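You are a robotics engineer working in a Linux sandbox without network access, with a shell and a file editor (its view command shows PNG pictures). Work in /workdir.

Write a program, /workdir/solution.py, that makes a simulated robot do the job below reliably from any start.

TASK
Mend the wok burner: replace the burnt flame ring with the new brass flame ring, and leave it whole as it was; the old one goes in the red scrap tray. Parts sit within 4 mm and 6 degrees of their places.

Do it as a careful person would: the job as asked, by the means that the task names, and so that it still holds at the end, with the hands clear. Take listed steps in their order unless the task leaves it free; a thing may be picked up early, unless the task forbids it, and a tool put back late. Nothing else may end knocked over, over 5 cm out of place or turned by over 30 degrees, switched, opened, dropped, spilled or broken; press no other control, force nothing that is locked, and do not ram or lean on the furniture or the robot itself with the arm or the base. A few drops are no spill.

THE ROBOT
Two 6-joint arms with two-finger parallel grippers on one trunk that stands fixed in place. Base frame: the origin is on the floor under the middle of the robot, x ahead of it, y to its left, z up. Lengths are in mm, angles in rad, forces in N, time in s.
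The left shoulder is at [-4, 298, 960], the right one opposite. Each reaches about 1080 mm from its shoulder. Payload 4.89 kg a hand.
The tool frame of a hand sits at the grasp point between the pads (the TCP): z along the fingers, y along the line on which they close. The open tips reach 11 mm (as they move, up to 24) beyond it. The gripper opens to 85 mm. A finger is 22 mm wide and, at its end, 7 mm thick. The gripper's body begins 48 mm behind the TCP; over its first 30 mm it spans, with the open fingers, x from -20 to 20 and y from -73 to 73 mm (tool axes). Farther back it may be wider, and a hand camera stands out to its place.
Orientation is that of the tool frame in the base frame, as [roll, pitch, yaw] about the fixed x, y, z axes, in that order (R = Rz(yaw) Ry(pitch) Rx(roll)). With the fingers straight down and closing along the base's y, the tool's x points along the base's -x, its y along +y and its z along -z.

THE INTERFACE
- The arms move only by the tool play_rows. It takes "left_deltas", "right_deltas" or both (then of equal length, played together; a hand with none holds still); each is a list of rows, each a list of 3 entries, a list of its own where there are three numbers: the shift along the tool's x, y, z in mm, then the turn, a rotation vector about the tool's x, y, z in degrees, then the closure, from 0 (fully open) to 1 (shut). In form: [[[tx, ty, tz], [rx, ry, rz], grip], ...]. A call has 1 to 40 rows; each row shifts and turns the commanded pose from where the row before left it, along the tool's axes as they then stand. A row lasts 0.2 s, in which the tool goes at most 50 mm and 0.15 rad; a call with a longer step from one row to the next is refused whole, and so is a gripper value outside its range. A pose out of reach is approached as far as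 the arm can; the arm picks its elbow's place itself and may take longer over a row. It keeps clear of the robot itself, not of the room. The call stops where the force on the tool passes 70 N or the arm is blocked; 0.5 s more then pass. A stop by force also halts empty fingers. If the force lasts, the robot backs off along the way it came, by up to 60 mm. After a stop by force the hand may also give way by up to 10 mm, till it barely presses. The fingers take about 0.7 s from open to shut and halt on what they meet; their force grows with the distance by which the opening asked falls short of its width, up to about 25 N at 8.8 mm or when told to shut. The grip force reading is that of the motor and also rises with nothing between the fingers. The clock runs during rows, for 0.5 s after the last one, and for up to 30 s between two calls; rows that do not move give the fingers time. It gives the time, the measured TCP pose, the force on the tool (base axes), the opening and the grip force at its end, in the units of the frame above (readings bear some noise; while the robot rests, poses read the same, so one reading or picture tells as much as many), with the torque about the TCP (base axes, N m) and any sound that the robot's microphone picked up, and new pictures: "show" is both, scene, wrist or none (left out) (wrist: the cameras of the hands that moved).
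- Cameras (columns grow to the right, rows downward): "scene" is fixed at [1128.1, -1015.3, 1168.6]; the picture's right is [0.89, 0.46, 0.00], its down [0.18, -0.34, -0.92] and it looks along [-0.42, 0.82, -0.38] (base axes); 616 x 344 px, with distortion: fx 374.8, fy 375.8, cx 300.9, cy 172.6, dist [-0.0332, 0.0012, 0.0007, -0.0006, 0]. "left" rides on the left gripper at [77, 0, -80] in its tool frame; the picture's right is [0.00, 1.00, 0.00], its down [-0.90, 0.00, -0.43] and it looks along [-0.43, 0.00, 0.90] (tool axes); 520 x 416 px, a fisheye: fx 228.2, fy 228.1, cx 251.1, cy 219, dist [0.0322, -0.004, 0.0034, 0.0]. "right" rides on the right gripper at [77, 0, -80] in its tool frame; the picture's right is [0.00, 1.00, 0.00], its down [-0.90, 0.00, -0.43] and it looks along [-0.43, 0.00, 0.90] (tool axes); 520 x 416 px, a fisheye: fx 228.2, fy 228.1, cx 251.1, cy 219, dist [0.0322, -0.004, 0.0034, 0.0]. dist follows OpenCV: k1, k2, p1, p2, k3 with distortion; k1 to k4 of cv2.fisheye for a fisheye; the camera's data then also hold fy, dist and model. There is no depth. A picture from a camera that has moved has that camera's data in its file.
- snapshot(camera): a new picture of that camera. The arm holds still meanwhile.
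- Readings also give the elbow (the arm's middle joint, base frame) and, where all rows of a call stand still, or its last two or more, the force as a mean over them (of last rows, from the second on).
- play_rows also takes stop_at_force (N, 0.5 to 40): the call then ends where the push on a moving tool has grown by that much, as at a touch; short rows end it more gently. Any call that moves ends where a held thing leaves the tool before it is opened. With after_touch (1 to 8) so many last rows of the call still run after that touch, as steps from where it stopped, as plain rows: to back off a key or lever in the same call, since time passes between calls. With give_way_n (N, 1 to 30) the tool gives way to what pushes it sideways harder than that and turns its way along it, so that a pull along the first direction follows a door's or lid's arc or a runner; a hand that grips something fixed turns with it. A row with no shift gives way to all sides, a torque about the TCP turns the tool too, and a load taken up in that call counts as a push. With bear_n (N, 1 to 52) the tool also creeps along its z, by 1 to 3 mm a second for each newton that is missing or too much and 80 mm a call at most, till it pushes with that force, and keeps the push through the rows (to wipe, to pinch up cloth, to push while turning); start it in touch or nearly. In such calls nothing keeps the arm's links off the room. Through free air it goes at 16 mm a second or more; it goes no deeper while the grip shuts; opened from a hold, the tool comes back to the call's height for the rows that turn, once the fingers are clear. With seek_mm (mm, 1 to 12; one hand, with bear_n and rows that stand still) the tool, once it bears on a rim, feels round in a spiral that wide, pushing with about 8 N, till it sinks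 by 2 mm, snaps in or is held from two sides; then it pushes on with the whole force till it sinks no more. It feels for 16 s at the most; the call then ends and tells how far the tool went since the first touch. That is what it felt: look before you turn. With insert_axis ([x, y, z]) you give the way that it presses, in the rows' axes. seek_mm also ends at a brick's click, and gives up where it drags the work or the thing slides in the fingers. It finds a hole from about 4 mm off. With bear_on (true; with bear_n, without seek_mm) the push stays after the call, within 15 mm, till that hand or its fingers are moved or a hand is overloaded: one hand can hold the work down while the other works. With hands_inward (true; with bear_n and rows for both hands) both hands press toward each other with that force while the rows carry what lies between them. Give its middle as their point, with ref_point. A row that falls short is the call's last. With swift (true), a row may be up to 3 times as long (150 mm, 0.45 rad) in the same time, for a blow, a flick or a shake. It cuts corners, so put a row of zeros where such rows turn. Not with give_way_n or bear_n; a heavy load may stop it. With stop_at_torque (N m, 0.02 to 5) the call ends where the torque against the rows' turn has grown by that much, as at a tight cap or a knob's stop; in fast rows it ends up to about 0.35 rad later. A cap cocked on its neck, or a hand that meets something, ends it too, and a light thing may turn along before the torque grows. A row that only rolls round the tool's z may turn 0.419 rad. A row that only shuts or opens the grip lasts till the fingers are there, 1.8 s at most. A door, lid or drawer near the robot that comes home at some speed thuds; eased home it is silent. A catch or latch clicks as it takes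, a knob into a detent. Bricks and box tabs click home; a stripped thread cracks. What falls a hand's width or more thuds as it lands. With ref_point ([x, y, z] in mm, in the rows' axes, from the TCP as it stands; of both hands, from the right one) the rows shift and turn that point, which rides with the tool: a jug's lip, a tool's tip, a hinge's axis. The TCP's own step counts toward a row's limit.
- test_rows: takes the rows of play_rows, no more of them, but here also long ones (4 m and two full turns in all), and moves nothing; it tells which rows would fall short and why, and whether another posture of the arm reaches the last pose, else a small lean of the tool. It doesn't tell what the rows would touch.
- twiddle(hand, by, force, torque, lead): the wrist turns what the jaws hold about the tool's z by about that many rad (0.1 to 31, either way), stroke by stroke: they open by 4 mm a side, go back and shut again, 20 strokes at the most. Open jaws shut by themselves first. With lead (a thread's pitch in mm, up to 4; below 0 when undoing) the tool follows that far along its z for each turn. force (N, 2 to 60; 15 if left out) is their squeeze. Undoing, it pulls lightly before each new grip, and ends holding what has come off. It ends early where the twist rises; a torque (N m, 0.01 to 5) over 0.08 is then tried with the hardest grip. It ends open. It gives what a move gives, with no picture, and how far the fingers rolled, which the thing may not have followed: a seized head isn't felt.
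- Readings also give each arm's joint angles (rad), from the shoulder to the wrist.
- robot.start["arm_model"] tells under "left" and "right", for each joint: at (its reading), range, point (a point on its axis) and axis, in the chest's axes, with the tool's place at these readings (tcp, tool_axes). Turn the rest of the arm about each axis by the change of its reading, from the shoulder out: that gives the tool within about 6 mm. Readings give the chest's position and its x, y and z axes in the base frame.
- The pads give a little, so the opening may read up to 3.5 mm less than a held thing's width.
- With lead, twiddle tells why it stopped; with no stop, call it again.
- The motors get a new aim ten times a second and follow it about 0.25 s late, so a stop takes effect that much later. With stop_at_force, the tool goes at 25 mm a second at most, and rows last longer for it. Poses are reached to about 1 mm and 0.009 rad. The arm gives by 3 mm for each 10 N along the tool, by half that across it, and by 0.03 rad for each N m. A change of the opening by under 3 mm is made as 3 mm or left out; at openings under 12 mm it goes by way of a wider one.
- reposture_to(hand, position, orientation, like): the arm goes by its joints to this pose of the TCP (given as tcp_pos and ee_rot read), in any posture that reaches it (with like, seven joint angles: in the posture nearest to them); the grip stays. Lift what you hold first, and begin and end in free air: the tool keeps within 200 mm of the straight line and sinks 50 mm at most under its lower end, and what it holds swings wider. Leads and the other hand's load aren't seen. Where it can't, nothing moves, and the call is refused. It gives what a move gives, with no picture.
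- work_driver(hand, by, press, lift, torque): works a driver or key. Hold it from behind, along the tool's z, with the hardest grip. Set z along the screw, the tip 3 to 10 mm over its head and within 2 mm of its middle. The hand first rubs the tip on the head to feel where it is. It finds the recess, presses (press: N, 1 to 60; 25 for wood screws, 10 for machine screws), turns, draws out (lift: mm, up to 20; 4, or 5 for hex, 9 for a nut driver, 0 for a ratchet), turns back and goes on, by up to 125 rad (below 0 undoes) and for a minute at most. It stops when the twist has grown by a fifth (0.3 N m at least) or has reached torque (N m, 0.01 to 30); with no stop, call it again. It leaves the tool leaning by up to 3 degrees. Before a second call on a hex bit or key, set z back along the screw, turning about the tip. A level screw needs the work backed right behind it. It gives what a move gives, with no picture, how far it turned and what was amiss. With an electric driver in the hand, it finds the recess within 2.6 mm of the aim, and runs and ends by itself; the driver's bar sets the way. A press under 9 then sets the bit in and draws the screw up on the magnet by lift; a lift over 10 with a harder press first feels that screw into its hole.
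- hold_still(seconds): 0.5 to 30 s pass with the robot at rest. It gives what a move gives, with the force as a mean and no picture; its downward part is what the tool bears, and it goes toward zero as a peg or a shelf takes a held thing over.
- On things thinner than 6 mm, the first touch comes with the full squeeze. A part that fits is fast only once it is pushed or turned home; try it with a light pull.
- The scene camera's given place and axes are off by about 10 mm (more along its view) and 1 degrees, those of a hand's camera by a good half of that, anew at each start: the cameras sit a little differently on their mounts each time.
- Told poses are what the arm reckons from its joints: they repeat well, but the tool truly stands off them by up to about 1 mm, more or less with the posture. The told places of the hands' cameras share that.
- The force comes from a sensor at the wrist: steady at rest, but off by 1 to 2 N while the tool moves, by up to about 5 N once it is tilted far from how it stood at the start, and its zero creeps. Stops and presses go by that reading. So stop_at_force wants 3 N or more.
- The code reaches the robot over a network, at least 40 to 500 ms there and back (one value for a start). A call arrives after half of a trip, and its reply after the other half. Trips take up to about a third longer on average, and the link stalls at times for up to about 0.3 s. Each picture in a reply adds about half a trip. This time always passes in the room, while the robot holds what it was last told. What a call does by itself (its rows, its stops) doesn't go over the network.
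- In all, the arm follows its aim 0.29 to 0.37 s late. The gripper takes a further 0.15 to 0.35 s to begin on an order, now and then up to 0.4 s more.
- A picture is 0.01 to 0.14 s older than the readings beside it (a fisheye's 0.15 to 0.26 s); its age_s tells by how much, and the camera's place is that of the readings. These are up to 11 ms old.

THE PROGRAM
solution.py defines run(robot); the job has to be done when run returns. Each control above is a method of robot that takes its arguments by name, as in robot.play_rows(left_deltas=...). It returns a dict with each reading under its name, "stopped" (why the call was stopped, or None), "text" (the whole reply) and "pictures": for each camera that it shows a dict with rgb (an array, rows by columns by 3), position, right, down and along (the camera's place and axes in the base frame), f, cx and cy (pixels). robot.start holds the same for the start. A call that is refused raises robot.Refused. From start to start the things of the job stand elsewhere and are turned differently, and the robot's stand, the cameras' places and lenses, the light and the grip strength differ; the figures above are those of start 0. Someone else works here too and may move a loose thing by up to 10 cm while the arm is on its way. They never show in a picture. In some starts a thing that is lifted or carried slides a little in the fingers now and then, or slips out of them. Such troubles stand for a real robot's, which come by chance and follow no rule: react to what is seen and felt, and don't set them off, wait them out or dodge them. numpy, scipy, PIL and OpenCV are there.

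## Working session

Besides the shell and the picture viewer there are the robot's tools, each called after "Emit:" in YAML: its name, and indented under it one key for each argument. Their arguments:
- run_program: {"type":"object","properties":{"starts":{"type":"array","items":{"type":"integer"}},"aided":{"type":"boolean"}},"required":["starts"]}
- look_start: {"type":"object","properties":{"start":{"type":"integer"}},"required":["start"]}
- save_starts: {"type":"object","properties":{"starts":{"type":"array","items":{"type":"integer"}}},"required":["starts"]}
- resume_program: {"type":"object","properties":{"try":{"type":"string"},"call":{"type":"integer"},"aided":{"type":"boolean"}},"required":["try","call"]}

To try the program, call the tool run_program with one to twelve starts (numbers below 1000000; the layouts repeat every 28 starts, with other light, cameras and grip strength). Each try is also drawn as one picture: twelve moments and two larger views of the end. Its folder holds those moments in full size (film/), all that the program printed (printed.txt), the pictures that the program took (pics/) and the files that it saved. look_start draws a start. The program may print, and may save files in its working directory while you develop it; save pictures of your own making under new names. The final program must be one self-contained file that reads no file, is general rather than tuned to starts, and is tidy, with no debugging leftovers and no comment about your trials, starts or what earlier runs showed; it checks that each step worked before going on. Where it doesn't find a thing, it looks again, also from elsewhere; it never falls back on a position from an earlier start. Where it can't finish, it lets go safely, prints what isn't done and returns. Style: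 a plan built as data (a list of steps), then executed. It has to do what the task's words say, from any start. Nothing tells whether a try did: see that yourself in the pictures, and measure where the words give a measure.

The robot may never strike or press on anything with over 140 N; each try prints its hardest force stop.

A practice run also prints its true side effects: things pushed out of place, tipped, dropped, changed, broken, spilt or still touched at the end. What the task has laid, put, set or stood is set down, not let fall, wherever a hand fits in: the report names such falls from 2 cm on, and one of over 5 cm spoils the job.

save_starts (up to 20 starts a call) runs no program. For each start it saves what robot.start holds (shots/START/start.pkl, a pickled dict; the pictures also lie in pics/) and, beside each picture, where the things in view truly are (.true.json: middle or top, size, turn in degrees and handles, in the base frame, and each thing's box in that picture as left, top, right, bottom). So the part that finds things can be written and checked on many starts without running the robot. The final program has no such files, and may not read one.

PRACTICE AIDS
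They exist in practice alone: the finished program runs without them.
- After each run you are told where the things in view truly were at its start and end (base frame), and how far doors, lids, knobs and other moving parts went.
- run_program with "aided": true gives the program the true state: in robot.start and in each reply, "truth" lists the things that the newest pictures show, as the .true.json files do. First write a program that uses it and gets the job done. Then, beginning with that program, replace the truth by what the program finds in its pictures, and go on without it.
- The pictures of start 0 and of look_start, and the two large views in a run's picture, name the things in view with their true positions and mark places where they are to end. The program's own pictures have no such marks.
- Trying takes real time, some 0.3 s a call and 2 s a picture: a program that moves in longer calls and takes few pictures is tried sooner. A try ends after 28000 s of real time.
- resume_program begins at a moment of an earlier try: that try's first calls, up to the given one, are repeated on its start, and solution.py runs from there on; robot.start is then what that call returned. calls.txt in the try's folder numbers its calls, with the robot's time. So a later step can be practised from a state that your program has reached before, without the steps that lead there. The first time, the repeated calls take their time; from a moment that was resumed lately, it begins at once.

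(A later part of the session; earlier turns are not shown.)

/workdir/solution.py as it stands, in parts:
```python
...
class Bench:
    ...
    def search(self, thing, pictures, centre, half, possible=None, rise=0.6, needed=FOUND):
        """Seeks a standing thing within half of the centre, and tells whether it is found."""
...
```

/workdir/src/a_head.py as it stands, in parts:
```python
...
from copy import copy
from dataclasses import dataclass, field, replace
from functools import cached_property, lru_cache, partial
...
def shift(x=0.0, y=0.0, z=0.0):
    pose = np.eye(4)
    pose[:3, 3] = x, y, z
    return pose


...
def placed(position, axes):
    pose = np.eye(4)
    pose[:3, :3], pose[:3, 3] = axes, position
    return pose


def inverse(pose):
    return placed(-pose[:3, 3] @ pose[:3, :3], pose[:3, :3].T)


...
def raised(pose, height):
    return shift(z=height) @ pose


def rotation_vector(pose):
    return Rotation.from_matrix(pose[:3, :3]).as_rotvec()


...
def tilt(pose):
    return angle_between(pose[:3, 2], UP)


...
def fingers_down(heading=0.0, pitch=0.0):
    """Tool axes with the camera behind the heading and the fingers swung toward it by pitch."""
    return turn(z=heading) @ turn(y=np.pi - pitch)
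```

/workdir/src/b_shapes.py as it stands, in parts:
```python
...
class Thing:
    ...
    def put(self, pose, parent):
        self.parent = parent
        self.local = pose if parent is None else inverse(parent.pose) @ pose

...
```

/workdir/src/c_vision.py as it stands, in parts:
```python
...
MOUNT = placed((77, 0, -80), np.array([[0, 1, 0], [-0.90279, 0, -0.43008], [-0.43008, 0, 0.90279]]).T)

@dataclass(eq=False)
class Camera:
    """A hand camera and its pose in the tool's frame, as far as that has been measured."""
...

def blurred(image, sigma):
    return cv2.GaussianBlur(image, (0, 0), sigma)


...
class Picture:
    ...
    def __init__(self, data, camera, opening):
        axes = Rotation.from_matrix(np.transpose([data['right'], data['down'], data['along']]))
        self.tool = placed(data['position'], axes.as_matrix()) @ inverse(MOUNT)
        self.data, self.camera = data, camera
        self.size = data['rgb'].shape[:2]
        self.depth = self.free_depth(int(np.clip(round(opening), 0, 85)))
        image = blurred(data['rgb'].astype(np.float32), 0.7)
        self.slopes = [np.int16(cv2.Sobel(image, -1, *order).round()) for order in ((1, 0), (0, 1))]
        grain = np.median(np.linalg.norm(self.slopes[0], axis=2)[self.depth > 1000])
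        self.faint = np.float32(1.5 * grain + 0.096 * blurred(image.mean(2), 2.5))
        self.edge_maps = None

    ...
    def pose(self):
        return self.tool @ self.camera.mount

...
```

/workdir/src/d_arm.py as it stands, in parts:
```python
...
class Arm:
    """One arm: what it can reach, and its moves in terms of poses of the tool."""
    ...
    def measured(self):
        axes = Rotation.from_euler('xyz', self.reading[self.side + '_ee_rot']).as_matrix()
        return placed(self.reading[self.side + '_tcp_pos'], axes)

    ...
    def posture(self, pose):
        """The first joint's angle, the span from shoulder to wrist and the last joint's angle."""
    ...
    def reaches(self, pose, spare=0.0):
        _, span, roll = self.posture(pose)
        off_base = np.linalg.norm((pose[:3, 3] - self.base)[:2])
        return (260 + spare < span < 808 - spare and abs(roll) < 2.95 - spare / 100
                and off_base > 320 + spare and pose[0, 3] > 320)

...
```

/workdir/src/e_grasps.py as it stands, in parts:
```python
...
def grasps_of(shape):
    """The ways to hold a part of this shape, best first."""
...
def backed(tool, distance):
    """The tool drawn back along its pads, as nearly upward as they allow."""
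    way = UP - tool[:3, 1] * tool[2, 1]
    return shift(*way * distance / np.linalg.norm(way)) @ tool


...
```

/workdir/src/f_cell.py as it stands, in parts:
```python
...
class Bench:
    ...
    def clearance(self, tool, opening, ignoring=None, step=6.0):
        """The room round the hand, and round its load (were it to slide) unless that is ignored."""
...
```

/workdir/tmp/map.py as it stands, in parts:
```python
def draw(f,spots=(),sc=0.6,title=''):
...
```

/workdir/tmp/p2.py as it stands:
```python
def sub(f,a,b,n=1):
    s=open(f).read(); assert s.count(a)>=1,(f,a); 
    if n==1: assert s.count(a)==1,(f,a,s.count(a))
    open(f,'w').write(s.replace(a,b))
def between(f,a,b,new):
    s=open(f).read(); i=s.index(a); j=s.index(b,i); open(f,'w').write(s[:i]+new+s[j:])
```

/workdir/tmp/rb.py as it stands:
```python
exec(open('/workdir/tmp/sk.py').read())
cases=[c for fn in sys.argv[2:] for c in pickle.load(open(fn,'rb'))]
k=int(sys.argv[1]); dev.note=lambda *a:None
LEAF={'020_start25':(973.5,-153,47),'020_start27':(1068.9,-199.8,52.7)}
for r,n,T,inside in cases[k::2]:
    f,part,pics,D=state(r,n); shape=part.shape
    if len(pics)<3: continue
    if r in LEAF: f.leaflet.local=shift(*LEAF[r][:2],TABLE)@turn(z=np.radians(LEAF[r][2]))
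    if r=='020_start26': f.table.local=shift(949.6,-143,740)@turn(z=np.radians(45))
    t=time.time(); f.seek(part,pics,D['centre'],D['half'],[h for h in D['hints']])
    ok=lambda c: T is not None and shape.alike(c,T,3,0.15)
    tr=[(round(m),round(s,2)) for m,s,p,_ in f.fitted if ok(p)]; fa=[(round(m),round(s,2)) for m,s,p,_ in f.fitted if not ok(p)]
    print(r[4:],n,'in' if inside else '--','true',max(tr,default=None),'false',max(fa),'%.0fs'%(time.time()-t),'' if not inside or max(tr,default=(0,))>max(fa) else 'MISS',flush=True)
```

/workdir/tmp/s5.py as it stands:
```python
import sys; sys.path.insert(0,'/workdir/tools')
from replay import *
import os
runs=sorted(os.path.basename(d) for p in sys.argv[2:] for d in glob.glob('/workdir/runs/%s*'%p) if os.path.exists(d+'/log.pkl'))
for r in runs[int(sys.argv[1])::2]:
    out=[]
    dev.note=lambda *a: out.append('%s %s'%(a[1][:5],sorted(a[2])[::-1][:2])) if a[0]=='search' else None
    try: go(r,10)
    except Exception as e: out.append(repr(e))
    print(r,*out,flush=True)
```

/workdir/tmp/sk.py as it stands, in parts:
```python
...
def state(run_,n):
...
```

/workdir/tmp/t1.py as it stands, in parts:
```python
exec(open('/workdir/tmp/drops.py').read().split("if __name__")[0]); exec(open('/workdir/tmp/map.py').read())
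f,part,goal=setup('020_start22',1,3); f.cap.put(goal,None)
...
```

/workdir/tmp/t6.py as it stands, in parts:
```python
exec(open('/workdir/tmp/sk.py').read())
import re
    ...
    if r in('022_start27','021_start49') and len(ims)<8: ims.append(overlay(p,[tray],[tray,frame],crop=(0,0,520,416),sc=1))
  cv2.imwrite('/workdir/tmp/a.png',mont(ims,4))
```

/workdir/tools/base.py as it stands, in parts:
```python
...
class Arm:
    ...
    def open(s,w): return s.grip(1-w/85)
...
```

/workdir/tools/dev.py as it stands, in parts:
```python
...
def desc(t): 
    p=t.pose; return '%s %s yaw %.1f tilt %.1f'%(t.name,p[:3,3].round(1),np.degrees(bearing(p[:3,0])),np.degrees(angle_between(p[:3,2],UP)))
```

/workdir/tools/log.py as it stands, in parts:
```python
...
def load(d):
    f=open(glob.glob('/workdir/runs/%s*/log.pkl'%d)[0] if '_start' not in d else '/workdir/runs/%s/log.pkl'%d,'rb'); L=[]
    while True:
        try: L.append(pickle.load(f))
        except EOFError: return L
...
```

```bash
cd /workdir && python - <<'E'
import pickle
f=open('runs/023_start20/log.pkl','rb')
for i in range(8):
    n,k,r=pickle.load(f); print(n, list(k), list(r))
    if n=='snapshot': print(r['text'][:600]); print({a:b for a,b in r['pictures'][k['camera']].items() if a!='rgb'})
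E
cat start0/pics/000_right.json; grep " grip " runs/020_start20/notes.txt
```

```text
start [] ['stopped', 'text', 'time_s', 'left_tcp_pos', 'left_ee_rot', 'left_contact_force', 'left_ft_torque', 'left_width', 'left_finger_force', 'left_joint angles', 'left_elbow', 'right_tcp_pos', 'right_ee_rot', 'right_contact_force', 'right_ft_torque', 'right_width', 'right_finger_force', 'right_joint angles', 'right_elbow', 'chest position', 'chest axes', 'truth', 'pictures', 'arm_model']
play_rows ['left_deltas'] ['stopped', 'text', 'time_s', 'left_tcp_pos', 'left_ee_rot', 'left_contact_force', 'left_mean force', 'left_ft_torque', 'left_width', 'left_finger_force', 'left_joint angles', 'left_elbow', 'right_tcp_pos', 'right_ee_rot', 'right_contact_force', 'right_mean force', 'right_ft_torque', 'right_width', 'right_finger_force', 'right_joint angles', 'right_elbow', "left joints allow a turn about the tool's z of", 'chest position', 'chest axes', 'truth', 'pictures']
snapshot ['camera'] ['stopped', 'text', 'taken', 'truth', 'pictures']
taken
{'position': array([ 369. ,   -8.4, 1155.3]), 'right': array([9.0e-04, 1.0e+00, 4.4e-03]), 'down': array([ 0.626 , -0.0041,  0.7798]), 'along': array([ 0.7798,  0.0021, -0.626 ]), 'f': 228.2, 'cx': 251.1, 'cy': 219.0, 'fy': 228.1, 'dist': array([ 0.0322, -0.004 ,  0.0034,  0.    ]), 'model': 'fisheye', 'age_s': 0.174}
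play_rows ['right_deltas'] ['stopped', 'text', 'time_s', 'left_tcp_pos', 'left_ee_rot', 'left_contact_force', 'left_mean force', 'left_ft_torque', 'left_width', 'left_finger_force', 'left_joint angles', 'left_elbow', 'right_tcp_pos', 'right_ee_rot', 'right_contact_force', 'right_mean force', 'right_ft_torque', 'right_width', 'right_finger_force', 'right_joint angles', 'right_elbow', "right joints allow a turn about the tool's z of", 'chest position', 'chest axes', 'truth', 'pictures']
snapshot ['camera'] ['stopped', 'text', 'taken', 'truth', 'pictures']
taken
{'position': array([ 330.5, -503.4, 1051.8]), 'right': array([-7.0e-04,  1.0e+00, -3.8e-03]), 'down': array([0.6289, 0.0033, 0.7775]), 'along': array([ 0.7775, -0.0018, -0.6289]), 'f': 228.2, 'cx': 251.1, 'cy': 219.0, 'fy': 228.1, 'dist': array([ 0.0322, -0.004 ,  0.0034,  0.    ]), 'model': 'fisheye', 'age_s': 0.217}
play_rows ['left_deltas'] ['stopped', 'text', 'time_s', 'left_tcp_pos', 'left_ee_rot', 'left_contact_force', 'left_mean force', 'left_ft_torque', 'left_width', 'left_finger_force', 'left_joint angles', 'left_elbow', 'right_tcp_pos', 'right_ee_rot', 'right_contact_force', 'right_mean force', 'right_ft_torque', 'right_width', 'right_finger_force', 'right_joint angles', 'right_elbow', "left joints allow a turn about the tool's z of", 'chest position', 'chest axes', 'truth', 'pictures']
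play_rows ['right_deltas'] ['stopped', 'text', 'time_s', 'left_tcp_pos', 'left_ee_rot', 'left_contact_force', 'left_mean force', 'left_ft_torque', 'left_width', 'left_finger_force', 'left_joint angles', 'left_elbow', 'right_tcp_pos', 'right_ee_rot', 'right_contact_force', 'right_mean force', 'right_ft_torque', 'right_width', 'right_finger_force', 'right_joint angles', 'right_elbow', "right joints allow a turn about the tool's z of", 'chest position', 'chest axes', 'truth', 'pictures']
snapshot ['camera'] ['stopped', 'text', 'taken', 'truth', 'pictures']
taken
{'position': array([ 616. , -364.8, 1132. ]), 'right': array([-0.0989,  0.9951,  0.003 ]), 'down': array([0.7282, 0.0703, 0.6818]), 'along': array([ 0.6783,  0.0696, -0.7315]), 'f': 228.2, 'cx': 251.1, 'cy': 219.0, 'fy': 228.1, 'dist': array([ 0.0322, -0.004 ,  0.0034,  0.    ]), 'model': 'fisheye', 'age_s': 0.213}
{"position": [392.0, -377.9, 1157.3], "right": [-0.0005, 1.0, -0.0004], "down": [0.9029, 0.0007, 0.4298], "along": [0.4298, -0.0002, -0.9029], "f": 228.2, "cx": 251.1, "cy": 219.0, "fy": 228.1, "dist": [0.0322, -0.004, 0.0034, 0.0], "model": "fisheye", "age_s": 0.182}[21] grip 12.0 [-0.8  1.4  0.4] <2.2 -0.1 -4.1|0.1 -0.0 0.3>
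```

```bash
cd /workdir && cat > tmp/skew.py <<'E'
import sys, pickle, glob, numpy as np
from scipy.spatial.transform import Rotation as R
M=np.eye(4); M[:3,3]=(77,0,-80); M[:3,:3]=np.array([[0, 1, 0], [-0.90279, 0, -0.43008], [-0.43008, 0, 0.90279]]).T
np.set_printoptions(suppress=True, precision=1, linewidth=200, floatmode='fixed', sign=' ')
for d in sys.argv[1:]:
    try: f=open(d+'/log.pkl','rb')
    except: continue
    sk=[]
    while len(sk)<30:
        try: name,k,r=pickle.load(f)
        except EOFError: break
        if name!='snapshot': last=r
        if name=='start': start=r
        if name=='snapshot':
            s=k['camera']; p=r['pictures'][s]
            C=np.eye(4); C[:3,3]=p['position']; C[:3,:3]=np.transpose([p['right'],p['down'],p['along']])
            T=C@np.linalg.inv(M)
            Rm=R.from_euler('xyz',last[s+'_ee_rot']).as_matrix()
            sk.append((s,np.array(last[s+'_tcp_pos'])-T[:3,3], (np.array(last[s+'_tcp_pos'])-T[:3,3])@Rm))
    s=sk[-1][0]
    a=np.array([x[1] for x in sk if x[0]==s]); b=np.array([x[2] for x in sk if x[0]==s])
    p=start['pictures'][s]; Rm=R.from_euler('xyz',start[s+'_ee_rot']).as_matrix()
    print(d[5:], s[0], 'base', a.mean(0), a.std(0), 'tool', b.mean(0), b.std(0), 'start', (p['position']-np.array(start[s+'_tcp_pos']))@Rm)
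E
python tmp/skew.py runs/02[0-3]_start*
```

```text
020_start0 r base [-0.3  0.3 -0.2] [ 0.1  0.1  0.2] tool [-0.0  0.2  0.2] [ 0.4  0.2  0.3] start [ 76.7  -0.1 -80.5]
020_start1 l base [ 0.4 -0.2  0.2] [ 0.1  0.1  0.1] tool [-0.2 -0.3 -0.1] [ 0.4  0.2  0.2] start [ 77.2   0.3 -79.7]
020_start18 r base [ 0.3  0.1 -0.2] [ 0.0  0.0  0.0] tool [-0.2  0.1  0.3] [ 0.0  0.0  0.0] start [ 77.0   0.2 -80.2]
020_start19 r base [-0.4 -0.2 -0.2] [ 0.0  0.0  0.0] tool [ 0.5 -0.2  0.1] [ 0.0  0.0  0.0] start [ 76.8   0.5 -80.3]
020_start20 r base [-0.7 -0.0  4.0] [ 2.0  2.2  0.5] tool [ 2.4  0.0 -4.5] [ 0.3  0.3  0.2] start [ 74.7  -0.3 -75.3]
020_start21 r base [ 0.2 -0.2 -0.6] [ 0.1  0.0  0.1] tool [ 0.2 -0.2  0.6] [ 0.1  0.0  0.1] start [ 77.2   0.2 -80.5]
020_start22 l base [-0.4  0.4  0.3] [ 0.2  0.2  0.2] tool [ 0.3 -0.1 -0.3] [ 0.4  0.4  0.2] start [ 76.5  -0.4 -79.7]
020_start23 r base [ 0.3  0.2 -0.5] [ 0.0  0.0  0.0] tool [-0.1  0.2  0.6] [ 0.0  0.0  0.0] start [ 77.3  -0.4 -80.2]
020_start24 r base [-0.0  0.4 -0.4] [ 0.2  0.2  0.2] tool [ 0.2 -0.0  0.3] [ 0.3  0.3  0.2] start [ 77.0  -0.7 -80.1]
020_start25 r base [-0.1  0.1 -0.2] [ 0.2  0.2  0.2] tool [ 0.1 -0.1  0.1] [ 0.2  0.2  0.2] start [ 76.7  -0.4 -80.1]
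020_start26 r base [-0.3 -0.1 -0.2] [ 0.2  0.2  0.2] tool [ 0.2 -0.0  0.2] [ 0.2  0.3  0.2] start [ 76.9  -0.1 -80.0]
020_start27 r base [-0.1 -0.1 -0.2] [ 0.1  0.1  0.2] tool [ 0.1 -0.0  0.2] [ 0.1  0.1  0.2] start [ 76.5   0.2 -80.3]
021_start38 r base [-0.1 -0.4 -0.4] [ 0.2  0.1  0.2] tool [-0.1  0.2  0.4] [ 0.3  0.3  0.2] start [ 76.4   0.4 -80.3]
021_start46 r base [ 0.2  0.1 -0.2] [ 0.2  0.2  0.2] tool [ 0.1  0.1  0.2] [ 0.2  0.2  0.2] start [ 77.1   0.2 -80.1]
021_start47 r base [ 0.2  0.5 -0.4] [ 0.2  0.2  0.2] tool [ 0.4 -0.1  0.4] [ 0.4  0.3  0.2] start [ 77.2  -0.4 -80.6]
021_start48 r base [-0.3  0.4 -0.3] [ 0.1  0.2  0.1] tool [ 0.1 -0.3  0.3] [ 0.3  0.3  0.1] start [ 76.6  -0.6 -80.1]
021_start49 r base [-0.3  0.3 -0.4] [ 0.2  0.2  0.1] tool [ 0.1 -0.2  0.4] [ 0.2  0.3  0.2] start [ 76.8  -0.2 -80.0]
021_start50 l base [-0.2  0.5  0.4] [ 0.2  0.2  0.2] tool [ 0.4 -0.0 -0.4] [ 0.3  0.3  0.2] start [ 76.7  -0.4 -79.7]
021_start51 r base [-0.3 -0.1 -0.3] [ 0.2  0.2  0.2] tool [-0.1 -0.0  0.3] [ 0.3  0.3  0.2] start [ 76.5   0.4 -80.4]
021_start52 r base [-0.3  0.3 -0.3] [ 0.2  0.2  0.2] tool [ 0.1 -0.3  0.3] [ 0.3  0.3  0.2] start [ 76.6  -0.5 -80.5]
022_start1 l base [ 0.3 -0.2  0.3] [ 0.2  0.2  0.2] tool [-0.0 -0.2 -0.3] [ 0.3  0.2  0.2] start [ 77.2   0.3 -79.7]
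022_start12 r base [-0.1  0.2 -0.2] [ 0.2  0.2  0.2] tool [ 0.0  0.1  0.2] [ 0.2  0.3  0.2] start [ 76.9  -0.1 -80.1]
022_start25 r base [-0.1  0.2 -0.2] [ 0.1  0.2  0.1] tool [ 0.1 -0.1  0.2] [ 0.2  0.3  0.1] start [ 76.7  -0.4 -80.1]
022_start26 r base [-0.2 -0.2 -0.2] [ 0.2  0.2  0.2] tool [ 0.0  0.0  0.2] [ 0.3  0.2  0.2] start [ 76.9  -0.1 -80.0]
022_start27 r base [-0.0 -0.1 -0.2] [ 0.2  0.2  0.2] tool [ 0.1  0.1  0.2] [ 0.2  0.2  0.2] start [ 76.5   0.2 -80.3]
022_start5 r base [-0.3  0.1 -0.2] [ 0.2  0.2  0.1] tool [ 0.1  0.2  0.2] [ 0.2  0.3  0.1] start [ 76.8   0.2 -80.3]
022_start7 r base [ 0.3 -0.2 -0.3] [ 0.2  0.2  0.2] tool [ 0.1  0.0  0.3] [ 0.3  0.3  0.2] start [ 77.3   0.3 -80.1]
023_start0 r base [-0.3  0.2 -0.3] [ 0.2  0.2  0.2] tool [ 0.2  0.1  0.3] [ 0.3  0.3  0.2] start [ 76.7  -0.1 -80.5]
023_start13 r base [ 0.2 -0.0 -0.3] [ 0.1  0.2  0.2] tool [ 0.1 -0.0  0.3] [ 0.2  0.2  0.2] start [ 77.2   0.2 -80.3]
023_start14 r base [-0.5 -0.2 -0.3] [ 0.2  0.2  0.2] tool [ 0.2 -0.2  0.3] [ 0.4  0.4  0.2] start [ 76.3  -0.2 -80.2]
023_start16 l base [-0.2 -0.4  0.3] [ 0.3  0.2  0.2] tool [ 0.2 -0.0 -0.4] [ 0.4  0.4  0.2] start [ 76.6   0.5 -79.5]
023_start20 r base [-0.5  0.1  4.4] [ 1.5  1.5  0.7] tool [ 2.3 -0.0 -4.4] [ 0.3  0.2  0.2] start [ 74.7  -0.3 -75.3]
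023_start3 l base [ 0.4 -0.6  0.4] [ 0.2  0.2  0.2] tool [-0.0 -0.1 -0.4] [ 0.5  0.5  0.3] start [ 77.2   0.8 -79.4]
023_start8 r base [-0.2 -0.3 -0.3] [ 0.2  0.2  0.2] tool [ 0.1 -0.1  0.2] [ 0.3  0.3  0.2] start [ 76.5  -0.0 -80.1]
023_start9 r base [-0.2  0.3 -0.2] [ 0.2  0.2  0.2] tool [ 0.2  0.1  0.2] [ 0.3  0.3  0.3] start [ 77.3  -0.5 -80.0]
```

```bash
cd /workdir && tail -5 runs/020_start20/notes.txt | cut -c1-200; cat runs/020_start20/printed.txt | tail -5; ls shots | wc -l; cat > tmp/mount.py <<'E'
import sys, pickle, glob, numpy as np
from scipy.spatial.transform import Rotation as R
np.set_printoptions(suppress=True, precision=1, linewidth=200, floatmode='fixed', sign=' ')
M=np.eye(4); M[:3,3]=(77,0,-80); M[:3,:3]=np.array([[0, 1, 0], [-0.90279, 0, -0.43008], [-0.43008, 0, 0.90279]]).T
S={}
for f in glob.glob('shots/*/start.pkl'): S[int(f.split('/')[1])]=pickle.load(open(f,'rb'))
for f in glob.glob('runs/*/log.pkl'):
    n=int(f.split('/')[1].split('start')[1].split('_')[0])
    if n not in S:
        try: S[n]=pickle.load(open(f,'rb'))[2]
        except Exception as e: pass
out=[]
for n in sorted(S):
    st=S[n]
    for s in ('left','right'):
        p=st['pictures'][s]; T=np.eye(4); T[:3,:3]=R.from_euler('xyz',st[s+'_ee_rot']).as_matrix(); T[:3,3]=st[s+'_tcp_pos']
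        C=np.eye(4); C[:3,3]=p['position']; C[:3,:3]=np.transpose([p['right'],p['down'],p['along']])
        D=np.linalg.inv(T@M)@C; v=np.r_[D[:3,3],np.degrees(R.from_matrix(D[:3,:3]).as_rotvec())]
        out.append(v)
        if np.abs(v[:3]).max()>1 or np.abs(v[3:]).max()>0.4 or abs(p['f']-228.2)>0.1: print(n,s,v,p['f'],p['cx'],p['cy'])
out=np.array(out); print(len(S), sorted(S), np.median(abs(out),0), np.percentile(abs(out),95,axis=0))
print(S[20]['text'][:1500])
E
python tmp/mount.py; grep -h "\] mount" runs/0*/notes.txt | grep "^\[1[0-9]\]" | awk -F'[<|]' '{print $2}' | awk '{print int($3+100.5)-100}' | sort -n | uniq -c | tr '\n' ';'
```

```text
[59]       try 0.11 -79 0.0 False <701.8 -252.8 808.6|26.0 -60.2 38.2>
[59]       try 0.16 -69 0.0 False <690.8 -244.0 756.5|56.7 34.6 -136.8>
[59] seek pan support 1 0.47 table <718.9 -219.7 761.9|26.9 -29.1 34.7>
[59]    found [ 700.5 -236.   762.5] 39 truth [([701.0, -235.0, 762.0], 39), ([686.0, -331.0, 840.0], 0)]
[59] FAIL no grasp takes the pan support 1 in the slotted block
Stopped: no grasp takes the pan support 1 in the slotted block. Not done: put the pan support 1 in the slotted block; put the pan support 2 in the slotted block; put the pan support 3 in the slotted block; put the burner cap aside; put the wind shield aside; put the burnt flame ring in the scrap tray; put the brass flame ring on the burner; put the wind shield back on the burner; put the burner cap back on the burner; put the pan support 3 back in its socket; put the pan support 2 back in its socket; put the pan support 1 back in its socket.
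real 1227 cpu 156 calls 60
28
4 right [-0.5  0.2  3.0 -0.1  0.0  0.0] 228.2 251.1 219.0
20 right [-0.3  0.1  5.2  0.0 -0.0 -0.1] 228.2 251.1 219.0
36 [0, 1, 2, 3, 4, 5, 6, 7, 8, 9, 10, 11, 12, 13, 14, 15, 16, 17, 18, 19, 20, 21, 22, 23, 24, 25, 26, 27, 38, 46, 47, 48, 49, 50, 51, 52] [ 0.3  0.3  0.2  0.0  0.1  0.0] [ 0.7  0.6  0.7  0.1  0.1  0.1]
time_s: 0.0
left_tcp_pos: [473.5, -8.0, 1117.5]
left_ee_rot: [3.14, -0.003, 3.14]
left_contact_force: [0.0, 0.0, 0.0]
left_ft_torque: [0.0, 0.0, 0.0]
left_width: 85.2
left_finger_force: 0.0
left_joint angles: [0.576, 0.211, 0.0, 1.4, 1.607, 1.571, 0.574]
left_elbow: [131.1, 366.0, 1376.0]
right_tcp_pos: [430.5, -503.5, 1015.6]
right_ee_rot: [3.141, 0.0, 3.141]
right_contact_force: [0.0, 0.0, 0.0]
right_ft_torque: [0.0, 0.0, 0.0]
right_width: 85.2
right_finger_force: 0.0
right_joint angles: [-0.583, -0.288, 0.0, 2.143, 1.855, 1.571, -0.583]
right_elbow: [-37.1, -348.1, 1367.0]
chest position: [0.0, 0.2, 960.0]
chest axes: [[1.0, 0.0, 0.0], [0.0, 1.0, 0.0], [0.0, 0.0, 1.0]]
      1 -20;      1 -19;      2 -12;      2 -11;      3 -10;      4 -9;      2 -8;      3 -7;      2 -6;      2 -4;      1 -3;      3 -2;      2 -1;      4 0;      4 1;      5 2;      4 3;      1 4;      2 6;      1 7;      3 8;      1 11;      1 12;
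```

```bash
cd /workdir && cat tmp/p2.py tmp/sk.py tools/dev.py tmp/map.py | head -120; grep -n "Camera(\|MOUNT" src/*.py tools/*.py tmp/sk.py tmp/s5.py tmp/rb.py
```

```text
def sub(f,a,b,n=1):
    s=open(f).read(); assert s.count(a)>=1,(f,a); 
    if n==1: assert s.count(a)==1,(f,a,s.count(a))
    open(f,'w').write(s.replace(a,b))
def between(f,a,b,new):
    s=open(f).read(); i=s.index(a); j=s.index(b,i); open(f,'w').write(s[:i]+new+s[j:])
import sys; sys.path.insert(0,'/workdir/tools')
from dev import *
import dev
class R: pass
def state(run_,n):
    R.start=pickle.load(open('/workdir/runs/%s/log.pkl'%run_,'rb'))[2]
    D=pickle.load(open('/workdir/runs/%s/seek%02d.pkl'%(run_,n),'rb'))
    f=Fitter(R); f.arm=f.arms[D['side']=='right']; f.arm.camera.mount=D['mount']
    by={t.name:t for t in f.things+[f.table]}
    for k,(p,l) in D['things'].items(): by[k].parent=by.get(p); by[k].local=l
    pics=[Picture(d,f.arm.camera,85) for d in D['pics']]
    f.arm.aim=pics[-1].tool
    return f,by[D['part']],pics,D
def crop(p,c,h=70):
    u=np.clip(p.project(np.array(c,float)),h,(520-h,416-h)).astype(int); return (u[0]-h,u[1]-h,u[0]+h,u[1]+h)
def plain(p,c,h=70,sc=2.2):
    x0,y0,x1,y1=crop(p,c,h)
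    return cv2.resize((255*(p.data['rgb'][y0:y1,x0:x1,::-1]/255.)**.7).astype(np.uint8),None,fx=sc,fy=sc,interpolation=cv2.INTER_CUBIC)
import sys,glob,pickle,time,re
sys.path.insert(0,'/workdir/tools')
from mont import mont
import log
for _f in sorted(glob.glob('/workdir/src/*.py')): exec(compile(open(_f).read(),_f,'exec'))
exec(open('/workdir/tools/notes.py').read())
np.set_printoptions(precision=2,suppress=True,linewidth=200)
def overlay(pic,things,scene,crop=None,sc=2):
    x0,y0,x1,y1=crop or (0,0,520,330)
    im=cv2.resize((255*(pic.data['rgb'][y0:y1,x0:x1,::-1]/255.)**.75).astype(np.uint8),None,fx=sc,fy=sc,interpolation=cv2.INTER_CUBIC)
    P,T=visible_edges(pic,things,scene)
    if len(P):
        _,o,s=pic.crossings(P,T,3); q=(s*np.exp(-.5*o**2)).max(1)
        for u,k in zip(pic.project(P),q): cv2.circle(im,tuple(int(x) for x in np.round(((u-[x0,y0])+.5)*sc-.5)),1,(0,255,0) if k>.4 else (0,0,255),-1)
    return im
def burner():
    f=Thing('frame',FRAME,shift(z=TABLE))
    return [f,Thing('ring',BURNT_RING,RING_SEAT,f),Thing('shield',SHIELD,SHIELD_SEAT,f),Thing('cap',CAP,CAP_SEAT,f)]+[Thing('s%d'%k,SUPPORT,s,f) for k,s in enumerate(SOCKETS)]
def desc(t): 
    p=t.pose; return '%s %s yaw %.1f tilt %.1f'%(t.name,p[:3,3].round(1),np.degrees(bearing(p[:3,0])),np.degrees(angle_between(p[:3,2],UP)))
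def draw(f,spots=(),sc=0.6,title=''):
    im=np.full((int(1800*sc),int(1700*sc),3),255,np.uint8)
    px=lambda p:(int((p[0]+100)*sc),int((900-p[1])*sc))
    for p in carry(f.table.pose,np.mgrid[-600:601:20,-350:351:20,0:1].reshape(3,-1).T):
        tool=shift(*p+60*UP)@fingers_down(bearing(p-f.arm.base))
        cv2.circle(im,px(p),1,(0,200,0) if f.reaches(tool,20) else (200,200,200),-1)
    for t in f.scene:
        for p in carry(t.pose,t.shape.skin): cv2.circle(im,px(p),1,(int(hash(t.name)%200),60,int(hash(t.name+'a')%255)),-1)
    for p in spots: cv2.circle(im,px(p),3,(0,0,255),-1)
    cv2.circle(im,px(f.arm.base),8,(0,0,0),-1); cv2.circle(im,px((0,0)),4,(0,0,0),-1); cv2.putText(im,title,(5,20),0,.6,(0,0,0),1)
    return im
src/c_vision.py:4:MOUNT = placed((77, 0, -80), np.array([[0, 1, 0], [-0.90279, 0, -0.43008], [-0.43008, 0, 0.90279]]).T)
src/c_vision.py:11:    mount: np.ndarray = field(default_factory=MOUNT.copy)
src/c_vision.py:31:        self.tool = placed(data['position'], axes.as_matrix()) @ inverse(MOUNT)
src/d_arm.py:15:        self.camera = Camera()
src/f_cell.py:115:            camera = axes @ MOUNT
src/f_cell.py:228:        note('mount', told(inverse(MOUNT) @ arm.camera.mount), [told(t.pose) for t in things])  # dev
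```

Emit:
save_starts:
  starts: [1000,1001,1002,1003,1004,1005,1006,1007,1008,1009,1010,1011,1012,1013,1014,1015,1016,1017,1018,1019]

```text
shots/1000: start.pkl, pics/000_scene.true.json, pics/000_right.true.json, pics/000_left.true.json
shots/1001: start.pkl, pics/000_scene.true.json, pics/000_right.true.json, pics/000_left.true.json
shots/1002: start.pkl, pics/000_scene.true.json, pics/000_right.true.json, pics/000_left.true.json
shots/1003: start.pkl, pics/000_scene.true.json, pics/000_right.true.json, pics/000_left.true.json
shots/1004: start.pkl, pics/000_scene.true.json, pics/000_right.true.json, pics/000_left.true.json
shots/1005: start.pkl, pics/000_scene.true.json, pics/000_right.true.json, pics/000_left.true.json
shots/1006: start.pkl, pics/000_scene.true.json, pics/000_right.true.json, pics/000_left.true.json
shots/1007: start.pkl, pics/000_scene.true.json, pics/000_right.true.json, pics/000_left.true.json
shots/1008: start.pkl, pics/000_scene.true.json, pics/000_right.true.json, pics/000_left.true.json
shots/1009: start.pkl, pics/000_scene.true.json, pics/000_right.true.json, pics/000_left.true.json
shots/1010: start.pkl, pics/000_scene.true.json, pics/000_right.true.json, pics/000_left.true.json
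shots/1011: start.pkl, pics/000_scene.true.json, pics/000_right.true.json, pics/000_left.true.json
shots/1012: start.pkl, pics/000_scene.true.json, pics/000_right.true.json, pics/000_left.true.json
shots/1013: start.pkl, pics/000_scene.true.json, pics/000_right.true.json, pics/000_left.true.json
shots/1014: start.pkl, pics/000_scene.true.json, pics/000_right.true.json, pics/000_left.true.json
shots/1015: start.pkl, pics/000_scene.true.json, pics/000_right.true.json, pics/000_left.true.json
shots/1016: start.pkl, pics/000_scene.true.json, pics/000_right.true.json, pics/000_left.true.json
shots/1017: start.pkl, pics/000_scene.true.json, pics/000_right.true.json, pics/000_left.true.json
shots/1018: start.pkl, pics/000_scene.true.json, pics/000_right.true.json, pics/000_left.true.json
shots/1019: start.pkl, pics/000_scene.true.json, pics/000_right.true.json, pics/000_left.true.json
```

Emit:
save_starts:
  starts: [1020,1021,1022,1023,1024,1025,1026,1027,1028,1029,1030,1031,1032,1033,1034,1035,1036,1037,1038,1039]

```text
shots/1020: start.pkl, pics/000_scene.true.json, pics/000_right.true.json, pics/000_left.true.json
shots/1021: start.pkl, pics/000_scene.true.json, pics/000_right.true.json, pics/000_left.true.json
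shots/1022: start.pkl, pics/000_scene.true.json, pics/000_right.true.json, pics/000_left.true.json
shots/1023: start.pkl, pics/000_scene.true.json, pics/000_right.true.json, pics/000_left.true.json
shots/1024: start.pkl, pics/000_scene.true.json, pics/000_right.true.json, pics/000_left.true.json
shots/1025: start.pkl, pics/000_scene.true.json, pics/000_right.true.json, pics/000_left.true.json
shots/1026: start.pkl, pics/000_scene.true.json, pics/000_right.true.json, pics/000_left.true.json
shots/1027: start.pkl, pics/000_scene.true.json, pics/000_right.true.json, pics/000_left.true.json
shots/1028: start.pkl, pics/000_scene.true.json, pics/000_right.true.json, pics/000_left.true.json
shots/1029: start.pkl, pics/000_scene.true.json, pics/000_right.true.json, pics/000_left.true.json
shots/1030: start.pkl, pics/000_scene.true.json, pics/000_right.true.json, pics/000_left.true.json
shots/1031: start.pkl, pics/000_scene.true.json, pics/000_right.true.json, pics/000_left.true.json
shots/1032: start.pkl, pics/000_scene.true.json, pics/000_right.true.json, pics/000_left.true.json
shots/1033: start.pkl, pics/000_scene.true.json, pics/000_right.true.json, pics/000_left.true.json
shots/1034: start.pkl, pics/000_scene.true.json, pics/000_right.true.json, pics/000_left.true.json
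shots/1035: start.pkl, pics/000_scene.true.json, pics/000_right.true.json, pics/000_left.true.json
shots/1036: start.pkl, pics/000_scene.true.json, pics/000_right.true.json, pics/000_left.true.json
shots/1037: start.pkl, pics/000_scene.true.json, pics/000_right.true.json, pics/000_left.true.json
shots/1038: start.pkl, pics/000_scene.true.json, pics/000_right.true.json, pics/000_left.true.json
shots/1039: start.pkl, pics/000_scene.true.json, pics/000_right.true.json, pics/000_left.true.json
```

Emit:
save_starts:
  starts: [1040,1041,1042,1043,1044,1045,1046,1047,1048,1049,1050,1051,1052,1053,1054,1055,1056,1057,1058,1059]

```text
shots/1040: start.pkl, pics/000_scene.true.json, pics/000_right.true.json, pics/000_left.true.json
shots/1041: start.pkl, pics/000_scene.true.json, pics/000_right.true.json, pics/000_left.true.json
shots/1042: start.pkl, pics/000_scene.true.json, pics/000_right.true.json, pics/000_left.true.json
shots/1043: start.pkl, pics/000_scene.true.json, pics/000_right.true.json, pics/000_left.true.json
shots/1044: start.pkl, pics/000_scene.true.json, pics/000_right.true.json, pics/000_left.true.json
shots/1045: start.pkl, pics/000_scene.true.json, pics/000_right.true.json, pics/000_left.true.json
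shots/1046: start.pkl, pics/000_scene.true.json, pics/000_right.true.json, pics/000_left.true.json
shots/1047: start.pkl, pics/000_scene.true.json, pics/000_right.true.json, pics/000_left.true.json
shots/1048: start.pkl, pics/000_scene.true.json, pics/000_right.true.json, pics/000_left.true.json
shots/1049: start.pkl, pics/000_scene.true.json, pics/000_right.true.json, pics/000_left.true.json
shots/1050: start.pkl, pics/000_scene.true.json, pics/000_right.true.json, pics/000_left.true.json
shots/1051: start.pkl, pics/000_scene.true.json, pics/000_right.true.json, pics/000_left.true.json
shots/1052: start.pkl, pics/000_scene.true.json, pics/000_right.true.json, pics/000_left.true.json
shots/1053: start.pkl, pics/000_scene.true.json, pics/000_right.true.json, pics/000_left.true.json
shots/1054: start.pkl, pics/000_scene.true.json, pics/000_right.true.json, pics/000_left.true.json
shots/1055: start.pkl, pics/000_scene.true.json, pics/000_right.true.json, pics/000_left.true.json
shots/1056: start.pkl, pics/000_scene.true.json, pics/000_right.true.json, pics/000_left.true.json
shots/1057: start.pkl, pics/000_scene.true.json, pics/000_right.true.json, pics/000_left.true.json
shots/1058: start.pkl, pics/000_scene.true.json, pics/000_right.true.json, pics/000_left.true.json
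shots/1059: start.pkl, pics/000_scene.true.json, pics/000_right.true.json, pics/000_left.true.json
```

Emit:
save_starts:
  starts: [1060,1061,1062,1063,1064,1065,1066,1067,1068,1069,1070,1071,1072,1073,1074,1075,1076,1077,1078,1079]

```text
shots/1060: start.pkl, pics/000_scene.true.json, pics/000_right.true.json, pics/000_left.true.json
shots/1061: start.pkl, pics/000_scene.true.json, pics/000_right.true.json, pics/000_left.true.json
shots/1062: start.pkl, pics/000_scene.true.json, pics/000_right.true.json, pics/000_left.true.json
shots/1063: start.pkl, pics/000_scene.true.json, pics/000_right.true.json, pics/000_left.true.json
shots/1064: start.pkl, pics/000_scene.true.json, pics/000_right.true.json, pics/000_left.true.json
shots/1065: start.pkl, pics/000_scene.true.json, pics/000_right.true.json, pics/000_left.true.json
shots/1066: start.pkl, pics/000_scene.true.json, pics/000_right.true.json, pics/000_left.true.json
shots/1067: start.pkl, pics/000_scene.true.json, pics/000_right.true.json, pics/000_left.true.json
shots/1068: start.pkl, pics/000_scene.true.json, pics/000_right.true.json, pics/000_left.true.json
shots/1069: start.pkl, pics/000_scene.true.json, pics/000_right.true.json, pics/000_left.true.json
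shots/1070: start.pkl, pics/000_scene.true.json, pics/000_right.true.json, pics/000_left.true.json
shots/1071: start.pkl, pics/000_scene.true.json, pics/000_right.true.json, pics/000_left.true.json
shots/1072: start.pkl, pics/000_scene.true.json, pics/000_right.true.json, pics/000_left.true.json
shots/1073: start.pkl, pics/000_scene.true.json, pics/000_right.true.json, pics/000_left.true.json
shots/1074: start.pkl, pics/000_scene.true.json, pics/000_right.true.json, pics/000_left.true.json
shots/1075: start.pkl, pics/000_scene.true.json, pics/000_right.true.json, pics/000_left.true.json
shots/1076: start.pkl, pics/000_scene.true.json, pics/000_right.true.json, pics/000_left.true.json
shots/1077: start.pkl, pics/000_scene.true.json, pics/000_right.true.json, pics/000_left.true.json
shots/1078: start.pkl, pics/000_scene.true.json, pics/000_right.true.json, pics/000_left.true.json
shots/1079: start.pkl, pics/000_scene.true.json, pics/000_right.true.json, pics/000_left.true.json
```

```bash
cd /workdir && python tmp/mount.py | grep -v "^left\|^right\|^chest\|^time" | cut -c1-120; cat > tmp/light.py <<'E'
import pickle,glob,numpy as np,cv2
left={1,3,4,11,15,16,22}
S={}
for f in glob.glob('shots/*/start.pkl'): S[int(f.split('/')[1])]=pickle.load(open(f,'rb'))
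rows=[]
for n,st in S.items():
    s='left' if n%28 in left else 'right'
    im=st['pictures'][s]['rgb'].astype(np.float32); roi=im[30:260,120:400]
    g=roi.mean(2); hp=g-cv2.GaussianBlur(g,(0,0),1.0)
    grain=np.median(abs(hp))*1.48
    fing=im[300:400,100:420].mean(2)
    a=np.abs(cv2.Sobel(cv2.GaussianBlur(g,(0,0),.5),-1,1,0)); b=np.abs(cv2.Sobel(cv2.GaussianBlur(g,(0,0),2),-1,1,0))
    rows.append((n,np.percentile(g,60),np.percentile(g,95),grain,grain/np.percentile(g,60)*100,np.percentile(a,99.5)/np.percentile(b,99.5),(roi.max(2)>250).mean()*100))
rows=np.array(rows); np.set_printoptions(suppress=True,precision=2,linewidth=200)
for k,name in enumerate(['p60','p95','grain','relgrain','sharp','sat'],1):
    o=np.argsort(rows[:,k]); print(name,'lo',[(int(rows[i,0]),round(float(rows[i,k]),2)) for i in o[:6]],'\n    hi',[(int(rows[i,0]),round(float(rows[i,k]),2)) for i in o[-6:]],'med',round(np.median(rows[:,k]),2))
E
python tmp/light.py; df -h /workdir | tail -1; du -sh runs shots
```

```text
4 right [-0.5  0.2  3.0 -0.1  0.0  0.0] 228.2 251.1 219.0
20 right [-0.3  0.1  5.2  0.0 -0.0 -0.1] 228.2 251.1 219.0
1014 left [-1.1 -0.1  0.4 -0.1 -0.0 -0.0] 228.2 251.1 219.0
1019 left [-0.8 -0.2  4.4 -0.0 -0.0  0.1] 228.2 251.1 219.0
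1038 left [-0.3 -2.0  0.2 -0.1 -0.1  0.0] 228.2 251.1 219.0
1042 right [-0.3 -1.1 -0.1 -0.0  0.0  0.1] 228.2 251.1 219.0
1050 right [ 0.3 -0.1  3.2  0.1 -0.1  0.0] 228.2 251.1 219.0
1072 left [-1.1 -0.4  0.2 -0.1 -0.1  0.0] 228.2 251.1 219.0
116 [0, 1, 2, 3, 4, 5, 6, 7, 8, 9, 10, 11, 12, 13, 14, 15, 16, 17, 18, 19, 20, 21, 22, 23, 24, 25, 26, 27, 38, 46, 47, 4
p60 lo [(1049, 109.67), (1, 113.0), (1021, 114.67), (1047, 115.67), (1039, 117.33), (11, 117.67)] 
    hi [(1053, 186.33), (1008, 188.0), (1069, 190.0), (1017, 190.33), (1000, 194.0), (1014, 197.67)] med 145.83
p95 lo [(1047, 133.33), (1049, 143.33), (1051, 149.67), (1068, 153.0), (1012, 156.33), (18, 158.67)] 
    hi [(1058, 236.33), (1032, 238.0), (1000, 238.0), (1002, 238.0), (1030, 242.0), (1014, 243.0)] med 189.33
grain lo [(16, 0.6), (1051, 0.6), (15, 0.61), (1047, 0.61), (22, 0.61), (1052, 0.63)] 
    hi [(9, 1.93), (1042, 1.93), (1048, 1.95), (14, 1.98), (1045, 2.02), (1007, 2.03)] med 1.23
relgrain lo [(1052, 0.41), (1074, 0.42), (16, 0.45), (1038, 0.45), (1065, 0.45), (1011, 0.46)] 
    hi [(4, 1.38), (1037, 1.43), (1045, 1.43), (1013, 1.46), (1007, 1.5), (14, 1.57)] med 0.82
sharp lo [(1066, 1.57), (8, 1.59), (1046, 1.62), (1044, 1.62), (1038, 1.64), (1056, 1.65)] 
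    hi [(2, 2.27), (1030, 2.27), (1, 2.37), (1048, 2.39), (1039, 2.43), (1024, 2.43)] med 1.93
sat lo [(1039, 0.0), (1009, 0.0), (1046, 0.0), (1040, 0.0), (8, 0.0), (1019, 0.0)] 
    hi [(1045, 1.19), (1011, 2.73), (1030, 4.93), (1000, 5.67), (1002, 7.67), (1014, 10.96)] med 0.02
/dev/vda        252G  6.5G   75G   8% /
4.6G	runs
298M	shots
```

```bash
cd /workdir && cp -r src tmp/bak3 && python - <<'E'
exec(open('tmp/p2.py').read())
between('src/c_vision.py','@dataclass(eq=False)\nclass Camera','def blurred','''def told_place(data):
    """The pose of a camera as it is told with its picture."""
    axes = Rotation.from_matrix(np.transpose([data['right'], data['down'], data['along']]))
    return placed(data['position'], axes.as_matrix())


class Camera:
    """A hand camera and its pose in the tool's frame: as told, and as far as it has been measured."""

    def __init__(self, tool, data):
        ahead = (inverse(tool @ MOUNT) @ told_place(data))[2, 3]
        self.told = self.mount = MOUNT @ shift(z=ahead * (abs(ahead) > 1.2))


''')
sub('src/c_vision.py','''        axes = Rotation.from_matrix(np.transpose([data['right'], data['down'], data['along']]))
        self.tool = placed(data['position'], axes.as_matrix()) @ inverse(MOUNT)
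''','''        self.tool = told_place(data) @ inverse(camera.told)
''')
sub('src/d_arm.py','self.camera = Camera()',"self.camera = Camera(self.aim, robot.start['pictures'][side])")
sub('src/a_head.py','from dataclasses import dataclass, field, replace','from dataclasses import dataclass, replace')
E
grep -n "field" src/*.py; grep -v "try " runs/023_start3/notes.txt | tail -8 | cut -c1-200; cat > tmp/q3.py <<'E'
exec(open('/workdir/tmp/sk.py').read())
f,part,pics,D=state('023_start3',4)
part.put(D['result'],None); print(desc(part), f.arm.base)
for g in grasps_of(part.shape):
    tool=part.pose@g.pose
    if tilt(tool)>2.2 and g.width>20: print(g.kind, tool[:3,3], np.array(f.arm.posture(tool)), f.reaches(tool,6), f.reaches(raised(tool,80),6), [round(f.clearance(backed(tool,d),g.opening,part,4.0),1) for d in (0,12,25,45)])
exec(open('/workdir/tmp/map.py').read())
cv2.imwrite('/workdir/tmp/a.png',draw(f)[100:800,:900])
E
python tmp/q3.py
```

```text
[135] track scrap tray 0.8 <-1.0 -1.7 -0.4|-0.0 0.0 -0.0>
[135] track leaflet 0.57 <2.4 2.8 0.8|0.1 -0.0 1.1>
[135] seek pan support 2 183 0.7 None <332.5 513.8 746.4|-25.6 -113.1 113.1>
[135]    found [343.5 491.7 746.4] 90 truth [([542.0, 366.0, 782.0], 0), ([344.0, 493.0, 746.0], 90)]
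[139] seek pan support 2 270 0.67 None <332.4 514.1 746.0|-25.3 -113.3 113.4>
[139]    found [343.6 492.2 746. ] 90 truth [([344.0, 493.0, 746.0], 90)]
[139] route None None None
[139] FAIL the fingers cannot get at the pan support 2
pan support 1 [426.5 503.  746.3] yaw -144.3 tilt 90.0 [ 60.1 420.1 960.1]
(1.5707963267948966, -1, 0.7, 4) [428.52 534.8  760.82] [  1.16 261.22   2.32] False False [-4.1, 7.9, 20.9, 40.0]
(1.5707963267948966, -1, 0.85, 4) [428.81 534.4  761.34] [  1.1  250.71   2.17] False False [6.0, 18.0, 31.0, 40.0]
(1.5707963267948966, -1, 1.57, 4) [430.62 531.88 758.  ] [  0.65 266.12   1.59] True True [7.2, 19.2, 32.2, 40.0]
(-1.5707963267948966, 1, 0.7, 4) [428.52 534.8  760.82] [  1.16 261.22  -0.82] False False [5.5, 17.5, 30.5, 40.0]
(-1.5707963267948966, 1, 0.85, 4) [428.81 534.4  761.34] [  1.1  250.71  -0.97] False False [6.0, 18.0, 31.0, 40.0]
(-1.5707963267948966, 1, 1.57, 4) [430.62 531.88 758.  ] [  0.65 266.12  -1.55] True True [7.2, 19.2, 32.2, 40.0]
(1.5707963267948966, -1, 0.7, 1.5) [428.52 534.8  763.32] [  1.16 261.32   2.32] False False [-1.6, 10.4, 23.4, 40.0]
(1.5707963267948966, -1, 0.85, 1.5) [428.81 534.4  763.84] [  1.1  250.92   2.17] False False [8.5, 20.5, 33.5, 40.0]
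(1.5707963267948966, -1, 1.57, 1.5) [430.62 531.88 760.5 ] [  0.65 266.5    1.59] True True [9.7, 21.7, 34.7, 40.0]
(-1.5707963267948966, 1, 0.7, 1.5) [428.52 534.8  763.32] [  1.16 261.32  -0.82] False False [8.0, 20.0, 33.0, 40.0]
(-1.5707963267948966, 1, 0.85, 1.5) [428.81 534.4  763.84] [  1.1  250.92  -0.97] False False [8.5, 20.5, 33.5, 40.0]
(-1.5707963267948966, 1, 1.57, 1.5) [430.62 531.88 760.5 ] [  0.65 266.5   -1.55] True True [9.7, 21.7, 34.7, 40.0]
```

```bash
cd /workdir && cat > tmp/near.py <<'E'

def run(robot):
    side = 'left'
    arm = Arm(robot, side)
    print(arm.base, robot.start['arm_model'][side]['range'])
    for z in (760, 830, 900, 1000, 1100):
        for ang in (0.9, 0.3, -0.5):
            out = []
            for r in (360, 330, 300, 270, 240, 210):
                res = ''
                for head, pitch in ((0, 0), (1.57, 0), (-1.57, 0), (2.6, 0), (0, -0.4)):
                    pose = shift(arm.base[0] + r * np.cos(ang), arm.base[1] + r * np.sin(ang), z) @ fingers_down(head + ang, pitch)
                    steps = [inverse(a) @ b for a, b in zip([arm.aim, raised(pose, 1100 - z)], [raised(pose, 1100 - z), pose])]
                    rows = [[s[:3, 3].tolist(), np.degrees(rotation_vector(s)).tolist(), 0] for s in steps]
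                    t = robot.test_rows(left_deltas=rows)['text']
                    if t[:60] not in SEEN:
                        SEEN[t[:60]] = chr(97 + len(SEEN)); print(SEEN[t[:60]], t[:400])
                    res += SEEN[t[:60]]
                    if head == 0 and pitch == 0: span = arm.posture(pose)[1]
                out.append('%d(%d):%s' % (r, span, res))
            print(z, ang, ' '.join(out))
SEEN = {}
E
cat src/a_head.py src/b_shapes.py src/c_vision.py src/d_arm.py tmp/near.py > solution.py; python - <<'E'
import pickle,glob,json,numpy as np,re
for n in range(28):
    for f in sorted(glob.glob('/workdir/runs/0*_start%d/notes.txt'%n))[::-1]:
        m=re.search(r'search table \[.*?\] <([-\d.]+) ([-\d.]+) [-\d.]+\|[-\d.]+ [-\d.]+ ([-\d.]+)>',open(f).read())
        if m:
            x,y,a=map(float,m.groups()); a=np.radians(a); R=np.array([[np.cos(a),-np.sin(a)],[np.sin(a),np.cos(a)]])
            b=np.array([60,420 if n in (1,3,4,11,15,16,22) else -420]); l=(b-(x,y))@R
            d=np.linalg.norm(np.maximum(abs(l)-(600,350),0)); print(n,int(d),end='; '); break
E
```

```text
0 474; 1 159; 2 475; 3 160; 4 162; 5 325; 6 326; 7 324; 8 325; 9 325; 10 476; 11 157; 12 324; 13 325; 14 325; 15 113; 16 107; 17 475; 20 325; 22 111; 24 324; 25 324; 26 475; 27 324; 
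```

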